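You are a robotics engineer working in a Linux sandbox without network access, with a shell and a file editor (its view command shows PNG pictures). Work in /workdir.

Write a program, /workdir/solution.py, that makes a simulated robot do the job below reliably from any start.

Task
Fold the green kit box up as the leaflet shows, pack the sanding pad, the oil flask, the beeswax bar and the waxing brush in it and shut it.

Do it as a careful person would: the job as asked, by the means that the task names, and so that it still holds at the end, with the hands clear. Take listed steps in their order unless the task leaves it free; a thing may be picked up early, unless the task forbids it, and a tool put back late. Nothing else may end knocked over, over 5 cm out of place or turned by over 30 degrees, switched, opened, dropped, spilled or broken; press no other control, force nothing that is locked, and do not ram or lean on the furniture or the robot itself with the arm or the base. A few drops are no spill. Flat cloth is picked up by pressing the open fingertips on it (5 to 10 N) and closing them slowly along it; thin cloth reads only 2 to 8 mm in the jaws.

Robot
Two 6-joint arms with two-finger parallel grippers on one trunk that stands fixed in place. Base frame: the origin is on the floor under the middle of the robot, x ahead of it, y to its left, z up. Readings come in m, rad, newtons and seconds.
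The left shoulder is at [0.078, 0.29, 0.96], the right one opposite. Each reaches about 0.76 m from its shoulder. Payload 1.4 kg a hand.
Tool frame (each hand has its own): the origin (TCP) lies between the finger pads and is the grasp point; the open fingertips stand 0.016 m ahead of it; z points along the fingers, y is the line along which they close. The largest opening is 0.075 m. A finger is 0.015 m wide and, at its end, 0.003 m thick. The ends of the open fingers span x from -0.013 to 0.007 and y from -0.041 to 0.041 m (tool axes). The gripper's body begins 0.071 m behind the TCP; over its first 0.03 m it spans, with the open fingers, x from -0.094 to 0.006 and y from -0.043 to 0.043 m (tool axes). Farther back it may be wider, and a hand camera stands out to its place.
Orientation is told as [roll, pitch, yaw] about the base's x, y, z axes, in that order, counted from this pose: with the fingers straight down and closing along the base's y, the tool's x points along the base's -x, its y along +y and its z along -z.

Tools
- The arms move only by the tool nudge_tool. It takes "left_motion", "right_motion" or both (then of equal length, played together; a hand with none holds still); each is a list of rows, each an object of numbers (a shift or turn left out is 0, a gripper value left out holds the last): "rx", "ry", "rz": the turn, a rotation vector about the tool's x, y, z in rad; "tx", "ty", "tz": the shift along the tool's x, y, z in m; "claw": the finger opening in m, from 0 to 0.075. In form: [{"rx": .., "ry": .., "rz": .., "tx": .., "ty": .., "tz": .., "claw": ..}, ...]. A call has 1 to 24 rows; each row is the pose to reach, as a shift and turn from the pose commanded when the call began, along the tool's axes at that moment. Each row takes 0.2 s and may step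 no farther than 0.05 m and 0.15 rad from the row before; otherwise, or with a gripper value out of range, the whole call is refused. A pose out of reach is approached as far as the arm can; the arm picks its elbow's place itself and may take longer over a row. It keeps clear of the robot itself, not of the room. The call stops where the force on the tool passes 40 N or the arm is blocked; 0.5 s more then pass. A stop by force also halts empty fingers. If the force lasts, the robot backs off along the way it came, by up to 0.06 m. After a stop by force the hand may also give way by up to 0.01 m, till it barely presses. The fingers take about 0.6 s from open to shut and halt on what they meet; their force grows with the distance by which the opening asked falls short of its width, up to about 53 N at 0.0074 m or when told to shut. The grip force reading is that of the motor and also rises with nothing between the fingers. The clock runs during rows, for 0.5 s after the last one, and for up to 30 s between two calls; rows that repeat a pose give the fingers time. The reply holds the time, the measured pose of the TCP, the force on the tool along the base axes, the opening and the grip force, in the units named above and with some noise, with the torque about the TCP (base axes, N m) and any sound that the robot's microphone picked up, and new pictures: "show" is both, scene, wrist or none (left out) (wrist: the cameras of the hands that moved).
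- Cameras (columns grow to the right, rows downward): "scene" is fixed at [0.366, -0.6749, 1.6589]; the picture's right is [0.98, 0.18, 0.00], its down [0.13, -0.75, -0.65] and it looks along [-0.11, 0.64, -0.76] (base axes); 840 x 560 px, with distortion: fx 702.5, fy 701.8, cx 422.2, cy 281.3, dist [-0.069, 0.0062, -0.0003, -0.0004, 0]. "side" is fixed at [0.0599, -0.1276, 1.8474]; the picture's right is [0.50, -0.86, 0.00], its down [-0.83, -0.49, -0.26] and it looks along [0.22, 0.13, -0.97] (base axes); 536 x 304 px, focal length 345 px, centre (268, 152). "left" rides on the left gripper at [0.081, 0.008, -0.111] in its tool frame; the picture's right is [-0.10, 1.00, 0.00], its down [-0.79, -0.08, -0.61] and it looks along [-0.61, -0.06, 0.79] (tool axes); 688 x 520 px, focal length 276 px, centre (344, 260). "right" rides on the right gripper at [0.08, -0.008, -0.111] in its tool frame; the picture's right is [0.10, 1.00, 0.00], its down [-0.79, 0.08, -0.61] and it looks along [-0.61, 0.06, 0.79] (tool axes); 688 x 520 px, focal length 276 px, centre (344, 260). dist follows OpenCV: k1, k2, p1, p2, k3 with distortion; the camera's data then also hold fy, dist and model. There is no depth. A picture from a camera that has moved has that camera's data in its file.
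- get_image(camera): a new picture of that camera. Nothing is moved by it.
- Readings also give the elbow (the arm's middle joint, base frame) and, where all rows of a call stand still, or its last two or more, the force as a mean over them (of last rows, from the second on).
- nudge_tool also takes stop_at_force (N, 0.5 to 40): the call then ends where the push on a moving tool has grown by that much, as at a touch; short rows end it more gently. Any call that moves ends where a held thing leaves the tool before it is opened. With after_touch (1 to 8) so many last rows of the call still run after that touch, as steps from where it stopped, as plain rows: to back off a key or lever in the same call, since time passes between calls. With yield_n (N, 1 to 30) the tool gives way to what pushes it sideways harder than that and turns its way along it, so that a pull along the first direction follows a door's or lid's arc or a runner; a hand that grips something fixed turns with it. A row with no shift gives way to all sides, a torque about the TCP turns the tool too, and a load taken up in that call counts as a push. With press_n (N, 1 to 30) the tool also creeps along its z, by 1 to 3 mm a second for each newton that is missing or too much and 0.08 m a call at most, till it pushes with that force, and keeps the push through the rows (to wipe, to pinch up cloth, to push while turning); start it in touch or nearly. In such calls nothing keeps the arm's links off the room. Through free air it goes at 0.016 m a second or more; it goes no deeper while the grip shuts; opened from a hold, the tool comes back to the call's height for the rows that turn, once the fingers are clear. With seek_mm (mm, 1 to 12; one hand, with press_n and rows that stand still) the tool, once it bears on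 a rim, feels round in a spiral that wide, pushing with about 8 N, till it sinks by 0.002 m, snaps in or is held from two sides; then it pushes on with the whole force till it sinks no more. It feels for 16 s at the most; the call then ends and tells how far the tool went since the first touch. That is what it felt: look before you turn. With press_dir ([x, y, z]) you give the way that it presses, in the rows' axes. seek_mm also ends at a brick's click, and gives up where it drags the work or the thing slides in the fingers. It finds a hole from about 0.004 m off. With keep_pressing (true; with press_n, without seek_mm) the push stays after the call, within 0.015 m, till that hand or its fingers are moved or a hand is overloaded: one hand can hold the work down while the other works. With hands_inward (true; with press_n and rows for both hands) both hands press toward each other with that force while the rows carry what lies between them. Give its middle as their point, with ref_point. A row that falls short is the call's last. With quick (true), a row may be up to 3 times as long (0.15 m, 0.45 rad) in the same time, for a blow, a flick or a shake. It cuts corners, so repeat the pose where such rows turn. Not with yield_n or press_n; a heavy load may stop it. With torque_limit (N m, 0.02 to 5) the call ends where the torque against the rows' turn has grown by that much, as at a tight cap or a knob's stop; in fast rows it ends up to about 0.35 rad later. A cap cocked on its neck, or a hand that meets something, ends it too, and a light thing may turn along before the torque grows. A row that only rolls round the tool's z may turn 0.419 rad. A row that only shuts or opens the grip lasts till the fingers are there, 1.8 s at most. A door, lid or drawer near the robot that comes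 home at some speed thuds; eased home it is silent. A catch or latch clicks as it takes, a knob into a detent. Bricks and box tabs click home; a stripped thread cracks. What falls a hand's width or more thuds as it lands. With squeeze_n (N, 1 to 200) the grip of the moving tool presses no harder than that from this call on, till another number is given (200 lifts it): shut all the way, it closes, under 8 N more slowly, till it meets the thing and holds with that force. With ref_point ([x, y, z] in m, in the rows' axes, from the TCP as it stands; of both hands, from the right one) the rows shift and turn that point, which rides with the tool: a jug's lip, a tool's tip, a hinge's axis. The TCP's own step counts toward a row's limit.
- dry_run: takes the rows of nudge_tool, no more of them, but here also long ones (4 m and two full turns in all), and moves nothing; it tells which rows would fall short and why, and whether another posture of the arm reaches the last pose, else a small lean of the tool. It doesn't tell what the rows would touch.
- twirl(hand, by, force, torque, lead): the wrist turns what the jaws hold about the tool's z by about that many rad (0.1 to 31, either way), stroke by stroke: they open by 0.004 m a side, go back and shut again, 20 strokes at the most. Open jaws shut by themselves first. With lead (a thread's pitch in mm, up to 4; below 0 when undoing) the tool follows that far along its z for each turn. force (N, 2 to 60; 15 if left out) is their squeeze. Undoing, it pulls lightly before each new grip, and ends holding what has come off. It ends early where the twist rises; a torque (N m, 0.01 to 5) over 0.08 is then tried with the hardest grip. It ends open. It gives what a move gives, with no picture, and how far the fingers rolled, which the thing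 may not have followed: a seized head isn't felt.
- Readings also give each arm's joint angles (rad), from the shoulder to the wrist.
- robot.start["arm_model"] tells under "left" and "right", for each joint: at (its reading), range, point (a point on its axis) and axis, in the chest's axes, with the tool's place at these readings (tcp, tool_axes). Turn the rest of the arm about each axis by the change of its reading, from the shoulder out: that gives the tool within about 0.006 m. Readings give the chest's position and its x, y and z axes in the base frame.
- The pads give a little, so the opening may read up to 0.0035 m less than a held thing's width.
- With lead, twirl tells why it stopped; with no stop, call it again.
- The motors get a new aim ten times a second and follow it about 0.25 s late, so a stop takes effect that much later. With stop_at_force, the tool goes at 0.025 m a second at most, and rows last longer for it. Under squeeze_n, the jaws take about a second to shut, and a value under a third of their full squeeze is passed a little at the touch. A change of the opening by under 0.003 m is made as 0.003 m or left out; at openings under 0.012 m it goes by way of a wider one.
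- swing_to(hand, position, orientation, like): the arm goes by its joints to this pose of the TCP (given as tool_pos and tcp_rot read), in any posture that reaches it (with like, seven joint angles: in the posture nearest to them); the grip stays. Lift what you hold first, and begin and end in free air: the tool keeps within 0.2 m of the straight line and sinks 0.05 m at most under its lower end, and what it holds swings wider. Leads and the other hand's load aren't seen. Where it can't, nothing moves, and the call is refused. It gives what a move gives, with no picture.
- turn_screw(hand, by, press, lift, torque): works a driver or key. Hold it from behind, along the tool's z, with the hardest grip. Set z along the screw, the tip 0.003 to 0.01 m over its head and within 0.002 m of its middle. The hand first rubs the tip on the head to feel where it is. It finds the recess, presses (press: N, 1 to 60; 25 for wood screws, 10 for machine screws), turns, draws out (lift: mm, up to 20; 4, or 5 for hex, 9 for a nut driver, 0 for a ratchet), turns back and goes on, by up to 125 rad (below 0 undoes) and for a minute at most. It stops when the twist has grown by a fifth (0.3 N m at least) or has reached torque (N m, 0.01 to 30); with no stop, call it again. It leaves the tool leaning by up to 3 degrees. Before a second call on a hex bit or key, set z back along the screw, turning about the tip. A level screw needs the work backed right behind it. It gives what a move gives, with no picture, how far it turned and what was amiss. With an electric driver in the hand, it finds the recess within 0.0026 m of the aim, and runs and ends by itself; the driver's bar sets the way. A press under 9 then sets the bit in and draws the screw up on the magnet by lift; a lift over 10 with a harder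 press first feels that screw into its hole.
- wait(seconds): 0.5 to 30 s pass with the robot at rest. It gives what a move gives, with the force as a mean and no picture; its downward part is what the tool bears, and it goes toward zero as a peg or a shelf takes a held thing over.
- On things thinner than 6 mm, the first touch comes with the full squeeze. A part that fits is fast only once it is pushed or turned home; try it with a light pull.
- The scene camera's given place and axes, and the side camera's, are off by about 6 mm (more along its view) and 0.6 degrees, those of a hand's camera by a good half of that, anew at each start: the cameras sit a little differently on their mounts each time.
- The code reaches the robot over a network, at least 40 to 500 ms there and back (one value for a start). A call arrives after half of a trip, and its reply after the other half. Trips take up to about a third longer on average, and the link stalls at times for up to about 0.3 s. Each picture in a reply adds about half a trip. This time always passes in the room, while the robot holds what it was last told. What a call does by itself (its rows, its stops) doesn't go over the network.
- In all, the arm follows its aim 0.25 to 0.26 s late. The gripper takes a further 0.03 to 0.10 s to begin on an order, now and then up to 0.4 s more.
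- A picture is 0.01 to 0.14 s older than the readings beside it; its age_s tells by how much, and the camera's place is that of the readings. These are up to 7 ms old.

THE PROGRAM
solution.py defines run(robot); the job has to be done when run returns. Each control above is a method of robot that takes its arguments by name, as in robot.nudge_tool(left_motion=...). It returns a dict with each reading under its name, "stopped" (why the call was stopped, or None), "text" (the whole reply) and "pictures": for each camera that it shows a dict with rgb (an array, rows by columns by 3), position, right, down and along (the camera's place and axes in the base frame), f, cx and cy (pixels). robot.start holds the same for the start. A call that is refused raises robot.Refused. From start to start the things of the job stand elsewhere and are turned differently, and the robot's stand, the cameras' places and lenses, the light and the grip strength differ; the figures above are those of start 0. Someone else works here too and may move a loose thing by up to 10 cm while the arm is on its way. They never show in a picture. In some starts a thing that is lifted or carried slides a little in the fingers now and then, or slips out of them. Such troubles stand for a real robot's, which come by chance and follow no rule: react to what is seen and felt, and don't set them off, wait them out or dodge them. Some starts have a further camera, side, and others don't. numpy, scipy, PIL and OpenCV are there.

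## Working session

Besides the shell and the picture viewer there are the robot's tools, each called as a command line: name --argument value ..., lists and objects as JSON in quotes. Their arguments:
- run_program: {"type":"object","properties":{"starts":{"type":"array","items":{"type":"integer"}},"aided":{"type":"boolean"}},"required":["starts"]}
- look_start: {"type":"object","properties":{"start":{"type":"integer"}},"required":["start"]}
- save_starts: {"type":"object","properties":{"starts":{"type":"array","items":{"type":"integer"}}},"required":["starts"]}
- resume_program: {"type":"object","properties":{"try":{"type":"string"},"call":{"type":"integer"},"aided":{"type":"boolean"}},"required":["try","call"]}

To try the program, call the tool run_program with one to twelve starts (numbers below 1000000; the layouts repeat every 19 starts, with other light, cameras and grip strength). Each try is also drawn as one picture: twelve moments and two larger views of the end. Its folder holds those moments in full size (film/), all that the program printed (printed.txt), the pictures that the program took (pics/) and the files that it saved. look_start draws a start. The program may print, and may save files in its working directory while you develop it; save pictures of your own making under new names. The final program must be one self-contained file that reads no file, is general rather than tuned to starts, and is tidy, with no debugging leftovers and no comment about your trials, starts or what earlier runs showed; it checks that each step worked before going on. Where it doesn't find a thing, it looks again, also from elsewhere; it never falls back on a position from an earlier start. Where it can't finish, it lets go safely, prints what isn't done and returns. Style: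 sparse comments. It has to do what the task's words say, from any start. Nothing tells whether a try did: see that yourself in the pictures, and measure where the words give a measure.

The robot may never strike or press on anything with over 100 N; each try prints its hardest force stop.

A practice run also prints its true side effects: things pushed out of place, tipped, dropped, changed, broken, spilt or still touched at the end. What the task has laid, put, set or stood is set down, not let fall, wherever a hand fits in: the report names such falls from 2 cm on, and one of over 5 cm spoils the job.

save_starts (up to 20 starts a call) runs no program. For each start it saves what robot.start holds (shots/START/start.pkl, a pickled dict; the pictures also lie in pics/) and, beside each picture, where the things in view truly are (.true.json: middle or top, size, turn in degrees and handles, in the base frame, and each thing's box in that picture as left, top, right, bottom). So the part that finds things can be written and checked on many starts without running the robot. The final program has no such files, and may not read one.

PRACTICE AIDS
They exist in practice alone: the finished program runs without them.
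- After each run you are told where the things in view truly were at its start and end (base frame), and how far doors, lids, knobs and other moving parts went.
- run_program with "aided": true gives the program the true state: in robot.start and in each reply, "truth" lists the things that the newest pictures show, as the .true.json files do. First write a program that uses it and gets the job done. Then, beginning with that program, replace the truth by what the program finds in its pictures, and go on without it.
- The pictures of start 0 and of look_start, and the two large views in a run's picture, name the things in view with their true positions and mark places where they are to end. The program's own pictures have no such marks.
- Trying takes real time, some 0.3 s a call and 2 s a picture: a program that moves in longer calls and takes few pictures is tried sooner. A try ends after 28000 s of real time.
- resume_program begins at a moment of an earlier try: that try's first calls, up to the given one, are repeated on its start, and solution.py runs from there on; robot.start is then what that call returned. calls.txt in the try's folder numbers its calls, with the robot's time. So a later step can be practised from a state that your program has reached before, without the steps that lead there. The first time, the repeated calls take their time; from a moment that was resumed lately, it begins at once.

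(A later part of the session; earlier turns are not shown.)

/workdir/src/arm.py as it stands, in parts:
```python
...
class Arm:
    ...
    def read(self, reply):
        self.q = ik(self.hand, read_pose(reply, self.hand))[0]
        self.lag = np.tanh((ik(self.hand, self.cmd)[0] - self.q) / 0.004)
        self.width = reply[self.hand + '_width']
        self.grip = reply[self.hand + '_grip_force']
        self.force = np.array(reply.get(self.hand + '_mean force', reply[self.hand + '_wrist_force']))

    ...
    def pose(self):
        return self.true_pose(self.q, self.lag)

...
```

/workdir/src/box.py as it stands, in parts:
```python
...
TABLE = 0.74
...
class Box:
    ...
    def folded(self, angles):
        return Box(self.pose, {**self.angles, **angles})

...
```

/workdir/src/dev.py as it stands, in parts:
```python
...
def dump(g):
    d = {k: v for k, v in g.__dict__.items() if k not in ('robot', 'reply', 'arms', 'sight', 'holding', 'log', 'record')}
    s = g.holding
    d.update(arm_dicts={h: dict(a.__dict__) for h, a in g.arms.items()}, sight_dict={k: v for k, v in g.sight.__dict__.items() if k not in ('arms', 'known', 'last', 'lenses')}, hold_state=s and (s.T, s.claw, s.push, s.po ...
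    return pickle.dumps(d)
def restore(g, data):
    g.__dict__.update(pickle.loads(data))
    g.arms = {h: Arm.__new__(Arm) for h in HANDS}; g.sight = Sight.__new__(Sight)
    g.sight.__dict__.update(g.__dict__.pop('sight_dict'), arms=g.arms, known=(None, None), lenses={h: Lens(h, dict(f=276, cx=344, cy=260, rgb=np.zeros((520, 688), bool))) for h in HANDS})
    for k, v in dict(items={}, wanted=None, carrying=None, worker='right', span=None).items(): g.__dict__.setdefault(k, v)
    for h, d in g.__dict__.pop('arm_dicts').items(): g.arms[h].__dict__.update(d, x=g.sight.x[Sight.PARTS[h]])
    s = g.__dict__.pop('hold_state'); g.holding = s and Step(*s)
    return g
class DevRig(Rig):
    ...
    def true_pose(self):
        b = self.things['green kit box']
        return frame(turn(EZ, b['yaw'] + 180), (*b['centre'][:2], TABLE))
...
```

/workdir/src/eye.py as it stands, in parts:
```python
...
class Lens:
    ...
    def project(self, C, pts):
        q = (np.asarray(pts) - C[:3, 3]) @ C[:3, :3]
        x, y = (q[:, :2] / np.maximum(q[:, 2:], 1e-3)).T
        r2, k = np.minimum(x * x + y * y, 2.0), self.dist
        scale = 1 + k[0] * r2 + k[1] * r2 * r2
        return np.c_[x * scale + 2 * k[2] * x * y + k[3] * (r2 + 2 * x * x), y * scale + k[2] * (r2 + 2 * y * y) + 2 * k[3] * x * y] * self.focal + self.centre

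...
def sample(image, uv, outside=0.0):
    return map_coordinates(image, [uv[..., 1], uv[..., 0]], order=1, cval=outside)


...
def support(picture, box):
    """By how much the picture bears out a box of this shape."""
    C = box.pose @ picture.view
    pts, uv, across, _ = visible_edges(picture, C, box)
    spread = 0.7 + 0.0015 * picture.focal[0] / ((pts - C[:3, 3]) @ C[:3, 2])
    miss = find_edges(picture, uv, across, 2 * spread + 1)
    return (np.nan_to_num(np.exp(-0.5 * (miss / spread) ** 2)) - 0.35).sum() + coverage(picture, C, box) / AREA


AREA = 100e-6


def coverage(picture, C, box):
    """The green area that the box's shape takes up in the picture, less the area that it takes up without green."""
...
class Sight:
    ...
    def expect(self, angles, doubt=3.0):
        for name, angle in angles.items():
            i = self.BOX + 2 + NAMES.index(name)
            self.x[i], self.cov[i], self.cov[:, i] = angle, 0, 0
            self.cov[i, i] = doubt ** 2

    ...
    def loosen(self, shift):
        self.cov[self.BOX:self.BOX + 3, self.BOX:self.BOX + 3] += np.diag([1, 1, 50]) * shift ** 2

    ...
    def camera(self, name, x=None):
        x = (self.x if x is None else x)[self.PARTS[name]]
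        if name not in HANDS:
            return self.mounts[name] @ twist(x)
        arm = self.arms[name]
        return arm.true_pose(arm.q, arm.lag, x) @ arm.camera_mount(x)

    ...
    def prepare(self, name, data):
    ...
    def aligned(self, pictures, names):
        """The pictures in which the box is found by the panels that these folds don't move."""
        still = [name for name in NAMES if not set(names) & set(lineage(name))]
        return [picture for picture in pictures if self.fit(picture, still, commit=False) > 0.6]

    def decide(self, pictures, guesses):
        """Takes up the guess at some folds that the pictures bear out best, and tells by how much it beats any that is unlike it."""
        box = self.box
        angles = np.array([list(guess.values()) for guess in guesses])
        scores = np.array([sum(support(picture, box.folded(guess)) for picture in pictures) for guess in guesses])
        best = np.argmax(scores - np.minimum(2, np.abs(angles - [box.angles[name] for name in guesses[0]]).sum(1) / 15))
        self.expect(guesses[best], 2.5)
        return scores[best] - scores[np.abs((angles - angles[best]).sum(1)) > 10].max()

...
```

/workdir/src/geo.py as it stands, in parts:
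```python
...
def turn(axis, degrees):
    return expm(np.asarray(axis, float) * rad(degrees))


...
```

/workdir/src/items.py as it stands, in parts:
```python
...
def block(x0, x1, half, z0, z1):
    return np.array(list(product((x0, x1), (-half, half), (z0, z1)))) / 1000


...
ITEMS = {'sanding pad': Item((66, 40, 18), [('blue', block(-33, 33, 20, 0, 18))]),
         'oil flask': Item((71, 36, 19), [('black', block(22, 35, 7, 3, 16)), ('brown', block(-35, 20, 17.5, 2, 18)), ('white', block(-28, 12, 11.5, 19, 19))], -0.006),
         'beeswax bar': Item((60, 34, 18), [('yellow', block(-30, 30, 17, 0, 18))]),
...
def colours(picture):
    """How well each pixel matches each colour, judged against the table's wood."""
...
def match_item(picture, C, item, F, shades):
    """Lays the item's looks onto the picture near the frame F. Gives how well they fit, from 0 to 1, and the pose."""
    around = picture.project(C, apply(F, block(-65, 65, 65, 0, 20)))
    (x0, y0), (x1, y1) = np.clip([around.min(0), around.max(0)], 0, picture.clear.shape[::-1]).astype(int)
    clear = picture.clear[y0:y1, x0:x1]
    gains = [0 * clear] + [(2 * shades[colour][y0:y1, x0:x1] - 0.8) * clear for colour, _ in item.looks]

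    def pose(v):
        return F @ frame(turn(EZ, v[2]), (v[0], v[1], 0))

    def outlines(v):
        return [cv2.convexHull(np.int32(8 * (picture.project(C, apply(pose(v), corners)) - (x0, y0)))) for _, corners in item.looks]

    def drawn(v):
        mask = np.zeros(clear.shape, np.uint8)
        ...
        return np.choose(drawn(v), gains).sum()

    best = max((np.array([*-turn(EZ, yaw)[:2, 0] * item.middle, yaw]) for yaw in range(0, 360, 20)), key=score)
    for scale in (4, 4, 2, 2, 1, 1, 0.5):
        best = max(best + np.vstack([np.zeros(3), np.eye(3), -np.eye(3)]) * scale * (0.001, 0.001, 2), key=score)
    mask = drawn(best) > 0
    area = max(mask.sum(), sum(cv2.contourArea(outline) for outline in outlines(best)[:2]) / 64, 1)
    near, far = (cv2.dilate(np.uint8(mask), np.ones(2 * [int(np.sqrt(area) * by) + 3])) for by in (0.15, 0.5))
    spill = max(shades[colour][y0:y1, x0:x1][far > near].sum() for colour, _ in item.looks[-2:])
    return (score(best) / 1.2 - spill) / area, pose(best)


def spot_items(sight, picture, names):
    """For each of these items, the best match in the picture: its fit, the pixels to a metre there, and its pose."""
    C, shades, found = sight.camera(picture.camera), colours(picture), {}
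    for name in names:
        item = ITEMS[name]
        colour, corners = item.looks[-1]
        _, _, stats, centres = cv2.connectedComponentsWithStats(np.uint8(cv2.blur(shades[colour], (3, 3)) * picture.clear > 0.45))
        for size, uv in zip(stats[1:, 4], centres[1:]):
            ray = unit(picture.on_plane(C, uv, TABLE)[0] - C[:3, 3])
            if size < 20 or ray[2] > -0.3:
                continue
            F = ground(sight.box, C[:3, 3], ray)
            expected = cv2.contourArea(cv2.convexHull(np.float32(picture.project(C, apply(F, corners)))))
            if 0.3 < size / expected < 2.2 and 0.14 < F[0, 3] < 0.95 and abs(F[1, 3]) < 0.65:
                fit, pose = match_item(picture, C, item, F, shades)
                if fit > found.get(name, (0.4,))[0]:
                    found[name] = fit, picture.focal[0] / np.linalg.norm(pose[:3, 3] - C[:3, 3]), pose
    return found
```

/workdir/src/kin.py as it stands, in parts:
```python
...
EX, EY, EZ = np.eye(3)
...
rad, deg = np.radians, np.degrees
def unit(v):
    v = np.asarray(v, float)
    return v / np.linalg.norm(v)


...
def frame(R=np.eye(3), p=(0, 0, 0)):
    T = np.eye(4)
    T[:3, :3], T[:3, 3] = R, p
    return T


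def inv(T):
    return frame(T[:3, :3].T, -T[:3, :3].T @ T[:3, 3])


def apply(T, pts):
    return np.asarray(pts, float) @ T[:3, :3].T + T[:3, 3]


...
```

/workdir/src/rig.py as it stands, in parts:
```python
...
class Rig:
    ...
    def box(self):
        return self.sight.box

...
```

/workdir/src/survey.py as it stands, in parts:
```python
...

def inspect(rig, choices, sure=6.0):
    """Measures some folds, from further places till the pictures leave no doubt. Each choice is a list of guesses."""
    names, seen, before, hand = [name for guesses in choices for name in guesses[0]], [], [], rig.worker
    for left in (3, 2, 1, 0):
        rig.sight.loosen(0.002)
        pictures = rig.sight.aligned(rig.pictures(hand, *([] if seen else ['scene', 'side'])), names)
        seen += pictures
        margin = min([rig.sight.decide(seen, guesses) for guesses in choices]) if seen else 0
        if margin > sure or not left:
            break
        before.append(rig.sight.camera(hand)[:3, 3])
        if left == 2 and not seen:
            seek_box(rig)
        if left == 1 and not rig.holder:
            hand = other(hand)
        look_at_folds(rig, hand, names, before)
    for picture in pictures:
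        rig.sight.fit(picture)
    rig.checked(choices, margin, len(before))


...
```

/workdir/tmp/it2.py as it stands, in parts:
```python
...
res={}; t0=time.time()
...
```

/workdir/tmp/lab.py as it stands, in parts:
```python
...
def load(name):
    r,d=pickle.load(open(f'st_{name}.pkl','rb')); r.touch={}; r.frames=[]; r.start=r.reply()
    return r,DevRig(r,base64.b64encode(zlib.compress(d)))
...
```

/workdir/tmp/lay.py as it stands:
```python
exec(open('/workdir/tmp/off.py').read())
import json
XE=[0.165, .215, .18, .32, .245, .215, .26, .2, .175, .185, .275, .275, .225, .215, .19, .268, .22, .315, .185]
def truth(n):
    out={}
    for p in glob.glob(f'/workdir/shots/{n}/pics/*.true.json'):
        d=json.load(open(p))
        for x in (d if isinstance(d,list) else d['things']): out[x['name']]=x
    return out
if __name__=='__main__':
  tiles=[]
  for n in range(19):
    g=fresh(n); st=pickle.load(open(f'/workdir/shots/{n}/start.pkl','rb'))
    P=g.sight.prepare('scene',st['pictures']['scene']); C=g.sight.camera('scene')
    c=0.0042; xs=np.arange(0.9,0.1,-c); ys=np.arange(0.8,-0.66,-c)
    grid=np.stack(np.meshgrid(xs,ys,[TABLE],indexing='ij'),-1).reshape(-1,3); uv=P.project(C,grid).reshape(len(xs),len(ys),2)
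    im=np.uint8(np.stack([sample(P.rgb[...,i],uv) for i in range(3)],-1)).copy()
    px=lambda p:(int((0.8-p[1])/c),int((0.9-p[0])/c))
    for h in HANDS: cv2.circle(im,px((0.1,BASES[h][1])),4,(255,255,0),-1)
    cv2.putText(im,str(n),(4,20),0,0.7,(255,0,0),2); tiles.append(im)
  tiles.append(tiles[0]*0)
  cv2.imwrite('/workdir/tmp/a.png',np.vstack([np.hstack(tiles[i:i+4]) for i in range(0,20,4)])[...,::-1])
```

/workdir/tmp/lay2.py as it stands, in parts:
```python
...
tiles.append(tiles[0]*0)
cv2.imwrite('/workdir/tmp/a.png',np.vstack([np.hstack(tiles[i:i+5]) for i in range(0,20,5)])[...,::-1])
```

```bash
cd /workdir; export OMP_NUM_THREADS=1 OPENBLAS_NUM_THREADS=1; cat > tmp/ins.py <<'E'
exec(open('/workdir/tmp/off.py').read())
import json
from PIL import Image
def shots(d):
    L=pickle.load(open(d+'/log.pkl','rb')); files=sorted(glob.glob(d+'/pics/*.png'))
    files=[f for f in files if not os.path.basename(f).startswith('000')]
    assert len(files)==len(L),(len(files),len(L))
    for e,f in zip(L,files):
        assert f.endswith(e['cam']+'.png')
        g=restore(DevRig.__new__(DevRig),zlib.decompress(e['state']))
        j=f[:-4]+'.json'; j=j if os.path.exists(j) else d+f'/pics/000_{e["cam"]}.json'
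        data=json.load(open(j)); data['rgb']=np.array(Image.open(f).convert('RGB'))
        yield e,g,data,f
if 'ins' in sys.argv[0]:
  R=np.random.default_rng(0); out=[]
  for d in sys.argv[1:]:
    for i,(e,g,data,f) in enumerate(shots('/workdir/runs/'+d)):
        if e['call']<30 or i%2: continue
        P=g.sight.prepare(e['cam'],data); g.sight.expect({k:v for k,v in g.true.items() if k!='base'},1.5); g.sight.loosen(0.002)
        for name in R.choice(['left side','right side','left front ear','right front ear','left back ear','right back ear','inner wall','flap','left wing'],2,replace=False):
            if name=='inner wall' and g.true[name]>60 or 'side' in name and g.true['front wall']>30: continue
            if not g.sight.aligned([P],[name]): continue
            A=np.arange(-30,130,4); B=[g.box.folded({name:a}) for a in A]; AREA=np.inf
            e_=np.array([support(P,b) for b in B]); c=np.array([coverage(P,b.pose@P.view,b) for b in B])
            out.append((e['cam'],name,g.true[name],e_,c,f))
  pickle.dump(out,open(f'/workdir/tmp/ins_{sys.argv[1]}.pkl','wb'))
E
(timeout 500 python3 tmp/ins.py 042_start12 042_start9 042_start17 & timeout 500 python3 tmp/ins.py 042_start2 042_start3 042_start14; wait); cat > tmp/t.py <<'E'
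import pickle,glob,numpy as np
O=sum([pickle.load(open(f,'rb')) for f in glob.glob('/workdir/tmp/ins_*.pkl')],[]); A=np.arange(-30,130,4)
for cams in (('left','right'),('scene',),('side',)):
  for area in (np.inf,400e-6,200e-6,100e-6,50e-6,25e-6):
    r=[]
    for cam,name,t,e,c,f in O:
        if cam not in cams: continue
        s=e+c/area; b=s.argmax(); r.append((s[b]-s[abs(A-A[b])>10].max(),abs(A[b]-t)))
    r=np.array(r); print(cams[0],len(r),area,'right %.2f'%(r[:,1]<7).mean(),*[f'| m>{m}: {(r[:,0]>m).sum()} wrong {((r[:,0]>m)&(r[:,1]>7)).sum()}' for m in (2,4,6,9)])
E
python3 tmp/t.py
```

```text
left 295 inf right 0.53 | m>2: 114 wrong 2 | m>4: 82 wrong 0 | m>6: 66 wrong 0 | m>9: 32 wrong 0
left 295 0.0004 right 0.55 | m>2: 115 wrong 3 | m>4: 92 wrong 2 | m>6: 75 wrong 2 | m>9: 44 wrong 1
left 295 0.0002 right 0.56 | m>2: 120 wrong 4 | m>4: 97 wrong 2 | m>6: 75 wrong 2 | m>9: 50 wrong 2
left 295 0.0001 right 0.55 | m>2: 125 wrong 5 | m>4: 105 wrong 3 | m>6: 82 wrong 2 | m>9: 61 wrong 2
left 295 5e-05 right 0.56 | m>2: 128 wrong 7 | m>4: 112 wrong 4 | m>6: 93 wrong 3 | m>9: 74 wrong 3
left 295 2.5e-05 right 0.55 | m>2: 132 wrong 8 | m>4: 117 wrong 5 | m>6: 105 wrong 4 | m>9: 88 wrong 3
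scene 104 inf right 0.52 | m>2: 50 wrong 1 | m>4: 43 wrong 0 | m>6: 35 wrong 0 | m>9: 25 wrong 0
scene 104 0.0004 right 0.57 | m>2: 50 wrong 1 | m>4: 45 wrong 0 | m>6: 38 wrong 0 | m>9: 29 wrong 0
scene 104 0.0002 right 0.55 | m>2: 50 wrong 1 | m>4: 44 wrong 0 | m>6: 40 wrong 0 | m>9: 28 wrong 0
scene 104 0.0001 right 0.55 | m>2: 50 wrong 2 | m>4: 46 wrong 2 | m>6: 41 wrong 0 | m>9: 34 wrong 0
scene 104 5e-05 right 0.54 | m>2: 52 wrong 2 | m>4: 46 wrong 2 | m>6: 42 wrong 0 | m>9: 37 wrong 0
scene 104 2.5e-05 right 0.52 | m>2: 52 wrong 3 | m>4: 49 wrong 3 | m>6: 45 wrong 1 | m>9: 41 wrong 0
side 94 inf right 0.56 | m>2: 12 wrong 2 | m>4: 3 wrong 0 | m>6: 2 wrong 0 | m>9: 1 wrong 0
side 94 0.0004 right 0.52 | m>2: 14 wrong 2 | m>4: 6 wrong 0 | m>6: 3 wrong 0 | m>9: 2 wrong 0
side 94 0.0002 right 0.49 | m>2: 19 wrong 4 | m>4: 7 wrong 0 | m>6: 6 wrong 0 | m>9: 4 wrong 0
side 94 0.0001 right 0.44 | m>2: 26 wrong 8 | m>4: 11 wrong 1 | m>6: 8 wrong 0 | m>9: 5 wrong 0
side 94 5e-05 right 0.40 | m>2: 34 wrong 12 | m>4: 18 wrong 5 | m>6: 12 wrong 2 | m>9: 9 wrong 1
side 94 2.5e-05 right 0.36 | m>2: 45 wrong 21 | m>4: 32 wrong 12 | m>6: 24 wrong 7 | m>9: 15 wrong 4
```

```bash
cd /workdir; export OMP_NUM_THREADS=1 OPENBLAS_NUM_THREADS=1; cat > tmp/e.py <<'E'
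import sys; sys.path.insert(0,'/workdir/tmp'); from ed import *
sub('src/eye.py',".sum() + coverage(picture, C, box) / AREA\n\n\nAREA = 100e-6\n",".sum()\n")
sub('src/eye.py',"def decide(self, pictures, guesses):","def decide(self, pictures, guesses, judge):")
sub('src/eye.py',"sum(support(picture, box.folded(guess))","sum(judge(picture, box.folded(guess))")
sub('src/survey.py',"def inspect(rig, choices, sure=6.0):","def inspect(rig, choices, judge=support, sure=4.5):")
sub('src/survey.py',"decide(seen, guesses)","decide(seen, guesses, judge)")
sub('src/survey.py',"*([] if seen else ['scene', 'side'])","*([] if seen else ['scene'])")
E
python3 tmp/e.py; cat > tmp/it3.py <<'E'
exec(open('/workdir/tmp/ins.py').read().split("if 'ins' in")[0])
out=[]
for d in sorted(glob.glob('/workdir/runs/042*')):
    for e,g,data,f in shots(d):
        if e['cam']!='right': continue
        C=g.sight.camera('right'); L=Lens('right',data); off=g.box.pose@inv(g.true_pose())
        T={k:off@frame(turn(EZ,g.things[k]['yaw']),(*g.things[k]['centre'][:2],TABLE)) for k in ITEMS if k in g.things}
        vis={k:F for k,F in T.items() if sample(L.clear,L.project(C,apply(F,block(-40,40,25,0,20)))).min()>0.9 and np.linalg.norm(F[:3,3]-C[:3,3])<0.4}
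        if vis: out.append((f,e['state'],data,vis))
pickle.dump(out,open('/workdir/tmp/it3.pkl','wb')); print(len(out))
E
python3 tmp/it3.py; cat > tmp/it4.py <<'E'
exec(open('/workdir/tmp/off.py').read())
O=pickle.load(open('/workdir/tmp/it3.pkl','rb')); T=[]; name=sys.argv[1]; used={}
for f,st,data,vis in O:
    if name not in vis: continue
    g=restore(DevRig.__new__(DevRig),zlib.decompress(st)); C=g.sight.camera('right'); F=vis[name]; used.setdefault(f.split('/')[3],[]).append((np.linalg.norm(F[:3,3]-C[:3,3]),f,g,data,F))
for v in used.values():
  for _,f,g,data,F in sorted(v,key=lambda x:x[0])[:1]:
    P=g.sight.prepare('right',data); C=g.sight.camera('right'); uv=P.project(C,[F[:3,3]+0.01*EZ])[0]; r=int(276*0.06/((F[:3,3]-C[:3,3])@C[:3,2]))
    M=np.array([[88/r,0,88-uv[0]*88/r],[0,88/r,88-uv[1]*88/r]]); sh=colours(P)
    a=cv2.warpAffine(np.uint8(data['rgb']),M,(176,176),flags=cv2.INTER_CUBIC); b=cv2.warpAffine(np.uint8(255*np.dstack([sh['brown'],sh['white'],sh['black']])),M,(176,176))
    m=spot_items(g.sight,P,[name]).get(name) or (lambda x:(x[0],0,x[1]))(match_item(P,C,ITEMS[name],F,sh)); c=a.copy()
    for _,k in ITEMS[name].looks: cv2.polylines(c,[cv2.convexHull(np.int32(P.project(C,apply(m[2],k))@M[:,:2].T+M[:,2]))],True,(0,255,0))
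    cv2.putText(c,f'{m[0]:.2f}',(3,14),0,.5,(255,0,0)); T.append(np.vstack([a,b,c]))
cv2.imwrite('/workdir/tmp/a.png',np.hstack(T)[...,::-1])
E
python3 tmp/it4.py 'oil flask'
```

```text
46
```

View /workdir/tmp/a.png

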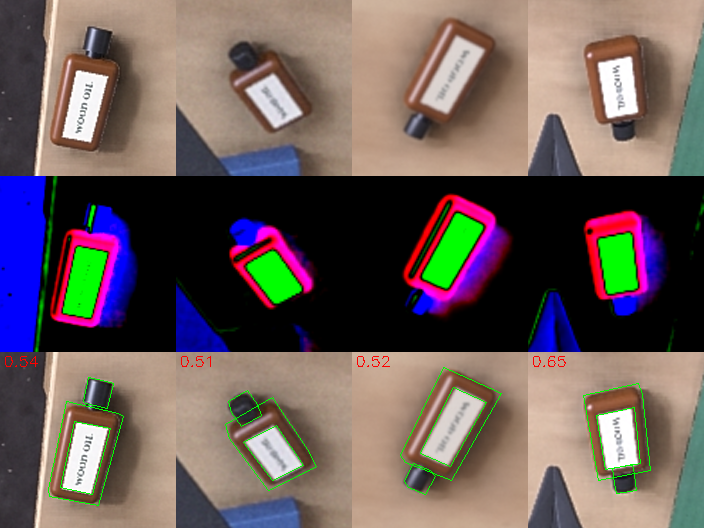

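```bash
cd /workdir; export OMP_NUM_THREADS=1 OPENBLAS_NUM_THREADS=1; python3 - <<'E'
import sys; sys.path.insert(0,'/workdir/tmp'); from ed import *
sub('src/items.py',"('black', block(22, 35, 7, 3, 16)), ('brown', block(-35, 20, 17.5, 2, 18)), ('white', block(-28, 12, 11.5, 19, 19))","('black', block(23, 35, 6, 5, 14)), ('brown', block(-34.5, 20, 16.5, 5, 15)), ('white', block(-27.5, 12, 11, 19, 19))")
sub('src/items.py',"""    gains = [0 * clear] + [(2 * shades[colour][y0:y1, x0:x1] - 0.8) * clear for colour, _ in item.looks]
""","""    gains = [0 * clear] + [(2 * shades[colour][y0:y1, x0:x1] - 0.8) * clear for colour, _ in item.looks]
""")
sub('src/items.py',"spill = max(shades[colour][y0:y1, x0:x1][far > near].sum() for colour, _ in item.looks[-2:])","spill = 2 * shades[item.looks[-1][0]][y0:y1, x0:x1][far > near].sum()")
sub('src/items.py',"(0.4,))[0]","(0.33,))[0]")
E
cat > tmp/it5.py <<'E'
exec(open('/workdir/tmp/off.py').read())
O=pickle.load(open('/workdir/tmp/it3.pkl','rb')); res={}; t0=time.time()
for f,st,data,vis in O:
    g=restore(DevRig.__new__(DevRig),zlib.decompress(st)); P=g.sight.prepare('right',data); C=g.sight.camera('right'); m=spot_items(g.sight,P,vis)
    for k,F in vis.items():
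        if sample(P.clear,P.project(C,apply(F,block(-40,40,25,0,20)))).min()<0.9: continue
        el=deg(np.arcsin(-unit(F[:3,3]-C[:3,3])[2]))
        if k not in m: print('miss',f[-28:],k,round(el)); continue
        D=inv(F)@m[k][2]; y=deg(np.arctan2(D[1,0],D[0,0])); y=y if 'flask' in k else (y+90)%180-90
        way=unit((F[:3,3]-C[:3,3])*[1,1,0]); e=(m[k][2][:3,3]-F[:3,3])*1000
        if np.linalg.norm(e)>12 or abs(y)>10: print('bad',f[-28:],k,round(el),e,round(y))
        else: res.setdefault(k,[]).append((m[k][0],*D[:2,3]*1000,e@way,y,el))
np.set_printoptions(precision=2)
for k,v in sorted(res.items()): v=np.array(v); print(k,len(v),'fit',np.percentile(v[:,0],[0,20,50]),'mean',v[:,1:].mean(0),'sd',v[:,1:].std(0))
print(time.time()-t0)
E
python3 tmp/it5.py; python3 tmp/it2.py
```

```text
bad 2_start17/pics/062_right.png beeswax bar 57 [-18.4   2.8   0. ] -2
bad 2_start17/pics/062_right.png waxing brush 53 [-14.6   4.2   0. ] -1
bad 2_start17/pics/449_right.png waxing brush 51 [-62.2  23.1   0. ] -6
bad 2_start17/pics/461_right.png waxing brush 52 [-61.7  22.    0. ] -6
bad 42_start3/pics/424_right.png sanding pad 68 [39.1  0.9  0. ] 3
bad 42_start3/pics/424_right.png waxing brush 64 [33.8  1.5  0. ] 5
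bad 42_start5/pics/197_right.png waxing brush 53 [14.9  4.2  0. ] -4
bad 42_start6/pics/059_right.png beeswax bar 50 [-15.6  -4.    0. ] -1
bad 42_start6/pics/059_right.png waxing brush 55 [-14.2  -2.6   0. ] 2
beeswax bar 15 fit [0.81 0.84 0.88] mean [ 0.6  -0.87 -0.26  0.14 58.08] sd [2.68 1.14 2.13 1.13 5.69]
oil flask 7 fit [0.6  0.61 0.66] mean [-1.39 -0.33 -0.35 -0.44 63.61] sd [ 1.61  1.06  1.85  0.82 11.17]
sanding pad 14 fit [0.78 0.79 0.81] mean [ 0.95 -0.73  0.36 -1.14 64.01] sd [4.24 4.08 2.75 2.53 8.37]
waxing brush 19 fit [0.63 0.72 0.74] mean [ 0.01  1.49  2.53  0.11 54.19] sd [3.14 3.27 2.81 1.63 2.01]
6.652372598648071
0 | BAD scene oil 0.55 [ 0.3 17.1] -180 | BAD left oil 0.40 [-1.2 15.7] -170
1 | BAD scene bee 0.37 [-3.2  4.4] -35
2 | miss scene bee | BAD left bee 0.53 [-302.9  711.1] 7 | miss side bee
3 | BAD scene oil 0.34 [ 0.1 10.8] 175 | BAD left oil 0.36 [ 4.3 12.1] -151
4 | miss scene bee | miss left oil | miss side oil
5 | miss scene wax
6 | BAD scene oil 0.35 [-7.5  0.7] 105 | BAD right san 0.60 [-23.3 -28.9] -2 | miss right oil | BAD right bee 0.64 [-34.3 -45.6] 6 | BAD right wax 0.49 [-23.6 -38.9] 0
7 | BAD scene oil 0.62 [-9.2 17.4] -180 | BAD right san 0.64 [-34.8 -24.2] -3 | BAD right oil 0.56 [-45.9 -22.7] -5 | BAD right bee 0.37 [-48.2 -16.9] -10 | BAD right wax 0.36 [-27.8 -14.9] -1 | BAD left oil 0.45 [-7.  14.3] -172 | miss side oil
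8 | BAD left oil 0.42 [ 7.7 13.2] -166
9 | miss left oil
10 | miss scene san | BAD scene bee 0.36 [ 63.3 673. ] -86
11 | miss right san | BAD side bee 0.49 [8.  7.6] 18
12 | miss left oil
13 | miss scene oil | miss scene bee | miss left bee
14 | BAD scene wax 0.33 [-2.6 -8.6] -14 | BAD left oil 0.34 [13.3 -2.4] 106
15 | miss scene oil | miss scene bee
17 | miss scene oil | miss side oil
18 | miss scene oil | BAD scene bee 0.47 [2.8 3.5] -20 | miss side oil
('beeswax bar', 'hand') 27 fit [0.59 0.7  0.74] mean [1.13 1.01 1.59] sd [4.59 3.46 3.08]
('beeswax bar', 'scene') 7 fit [0.63 0.68 0.83] mean [ 0.59 -0.18 -1.71] sd [3.58 2.28 2.37]
('beeswax bar', 'side') 16 fit [0.52 0.67 0.74] mean [0.   1.61 0.12] sd [4.49 3.01 3.12]
('oil flask', 'hand') 16 fit [0.46 0.64 0.67] mean [ 1.12  1.37 -0.5 ] sd [4.46 3.51 2.87]
('oil flask', 'scene') 4 fit [0.35 0.5  0.62] mean [3.29 0.53 3.  ] sd [3.35 2.31 4.12]
('oil flask', 'side') 11 fit [0.34 0.35 0.43] mean [1.64 2.41 1.27] sd [4.22 3.21 2.73]
('sanding pad', 'hand') 31 fit [0.56 0.68 0.73] mean [1.41 0.2  0.39] sd [4.87 3.35 3.32]
('sanding pad', 'scene') 6 fit [0.55 0.61 0.69] mean [1.35 1.88 0.17] sd [4.02 4.21 3.72]
('sanding pad', 'side') 14 fit [0.34 0.48 0.55] mean [ 0.49 -0.41  1.  ] sd [4.42 3.6  5.49]
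('waxing brush', 'hand') 31 fit [0.37 0.6  0.65] mean [ 1.3   0.38 -0.55] sd [4.28 2.71 3.38]
('waxing brush', 'scene') 9 fit [0.41 0.49 0.63] mean [0.7  1.49 1.11] sd [4.61 2.62 2.96]
('waxing brush', 'side') 18 fit [0.37 0.45 0.52] mean [0.21 1.27 2.22] sd [4.33 3.39 6.3 ]
14.806294679641724
```

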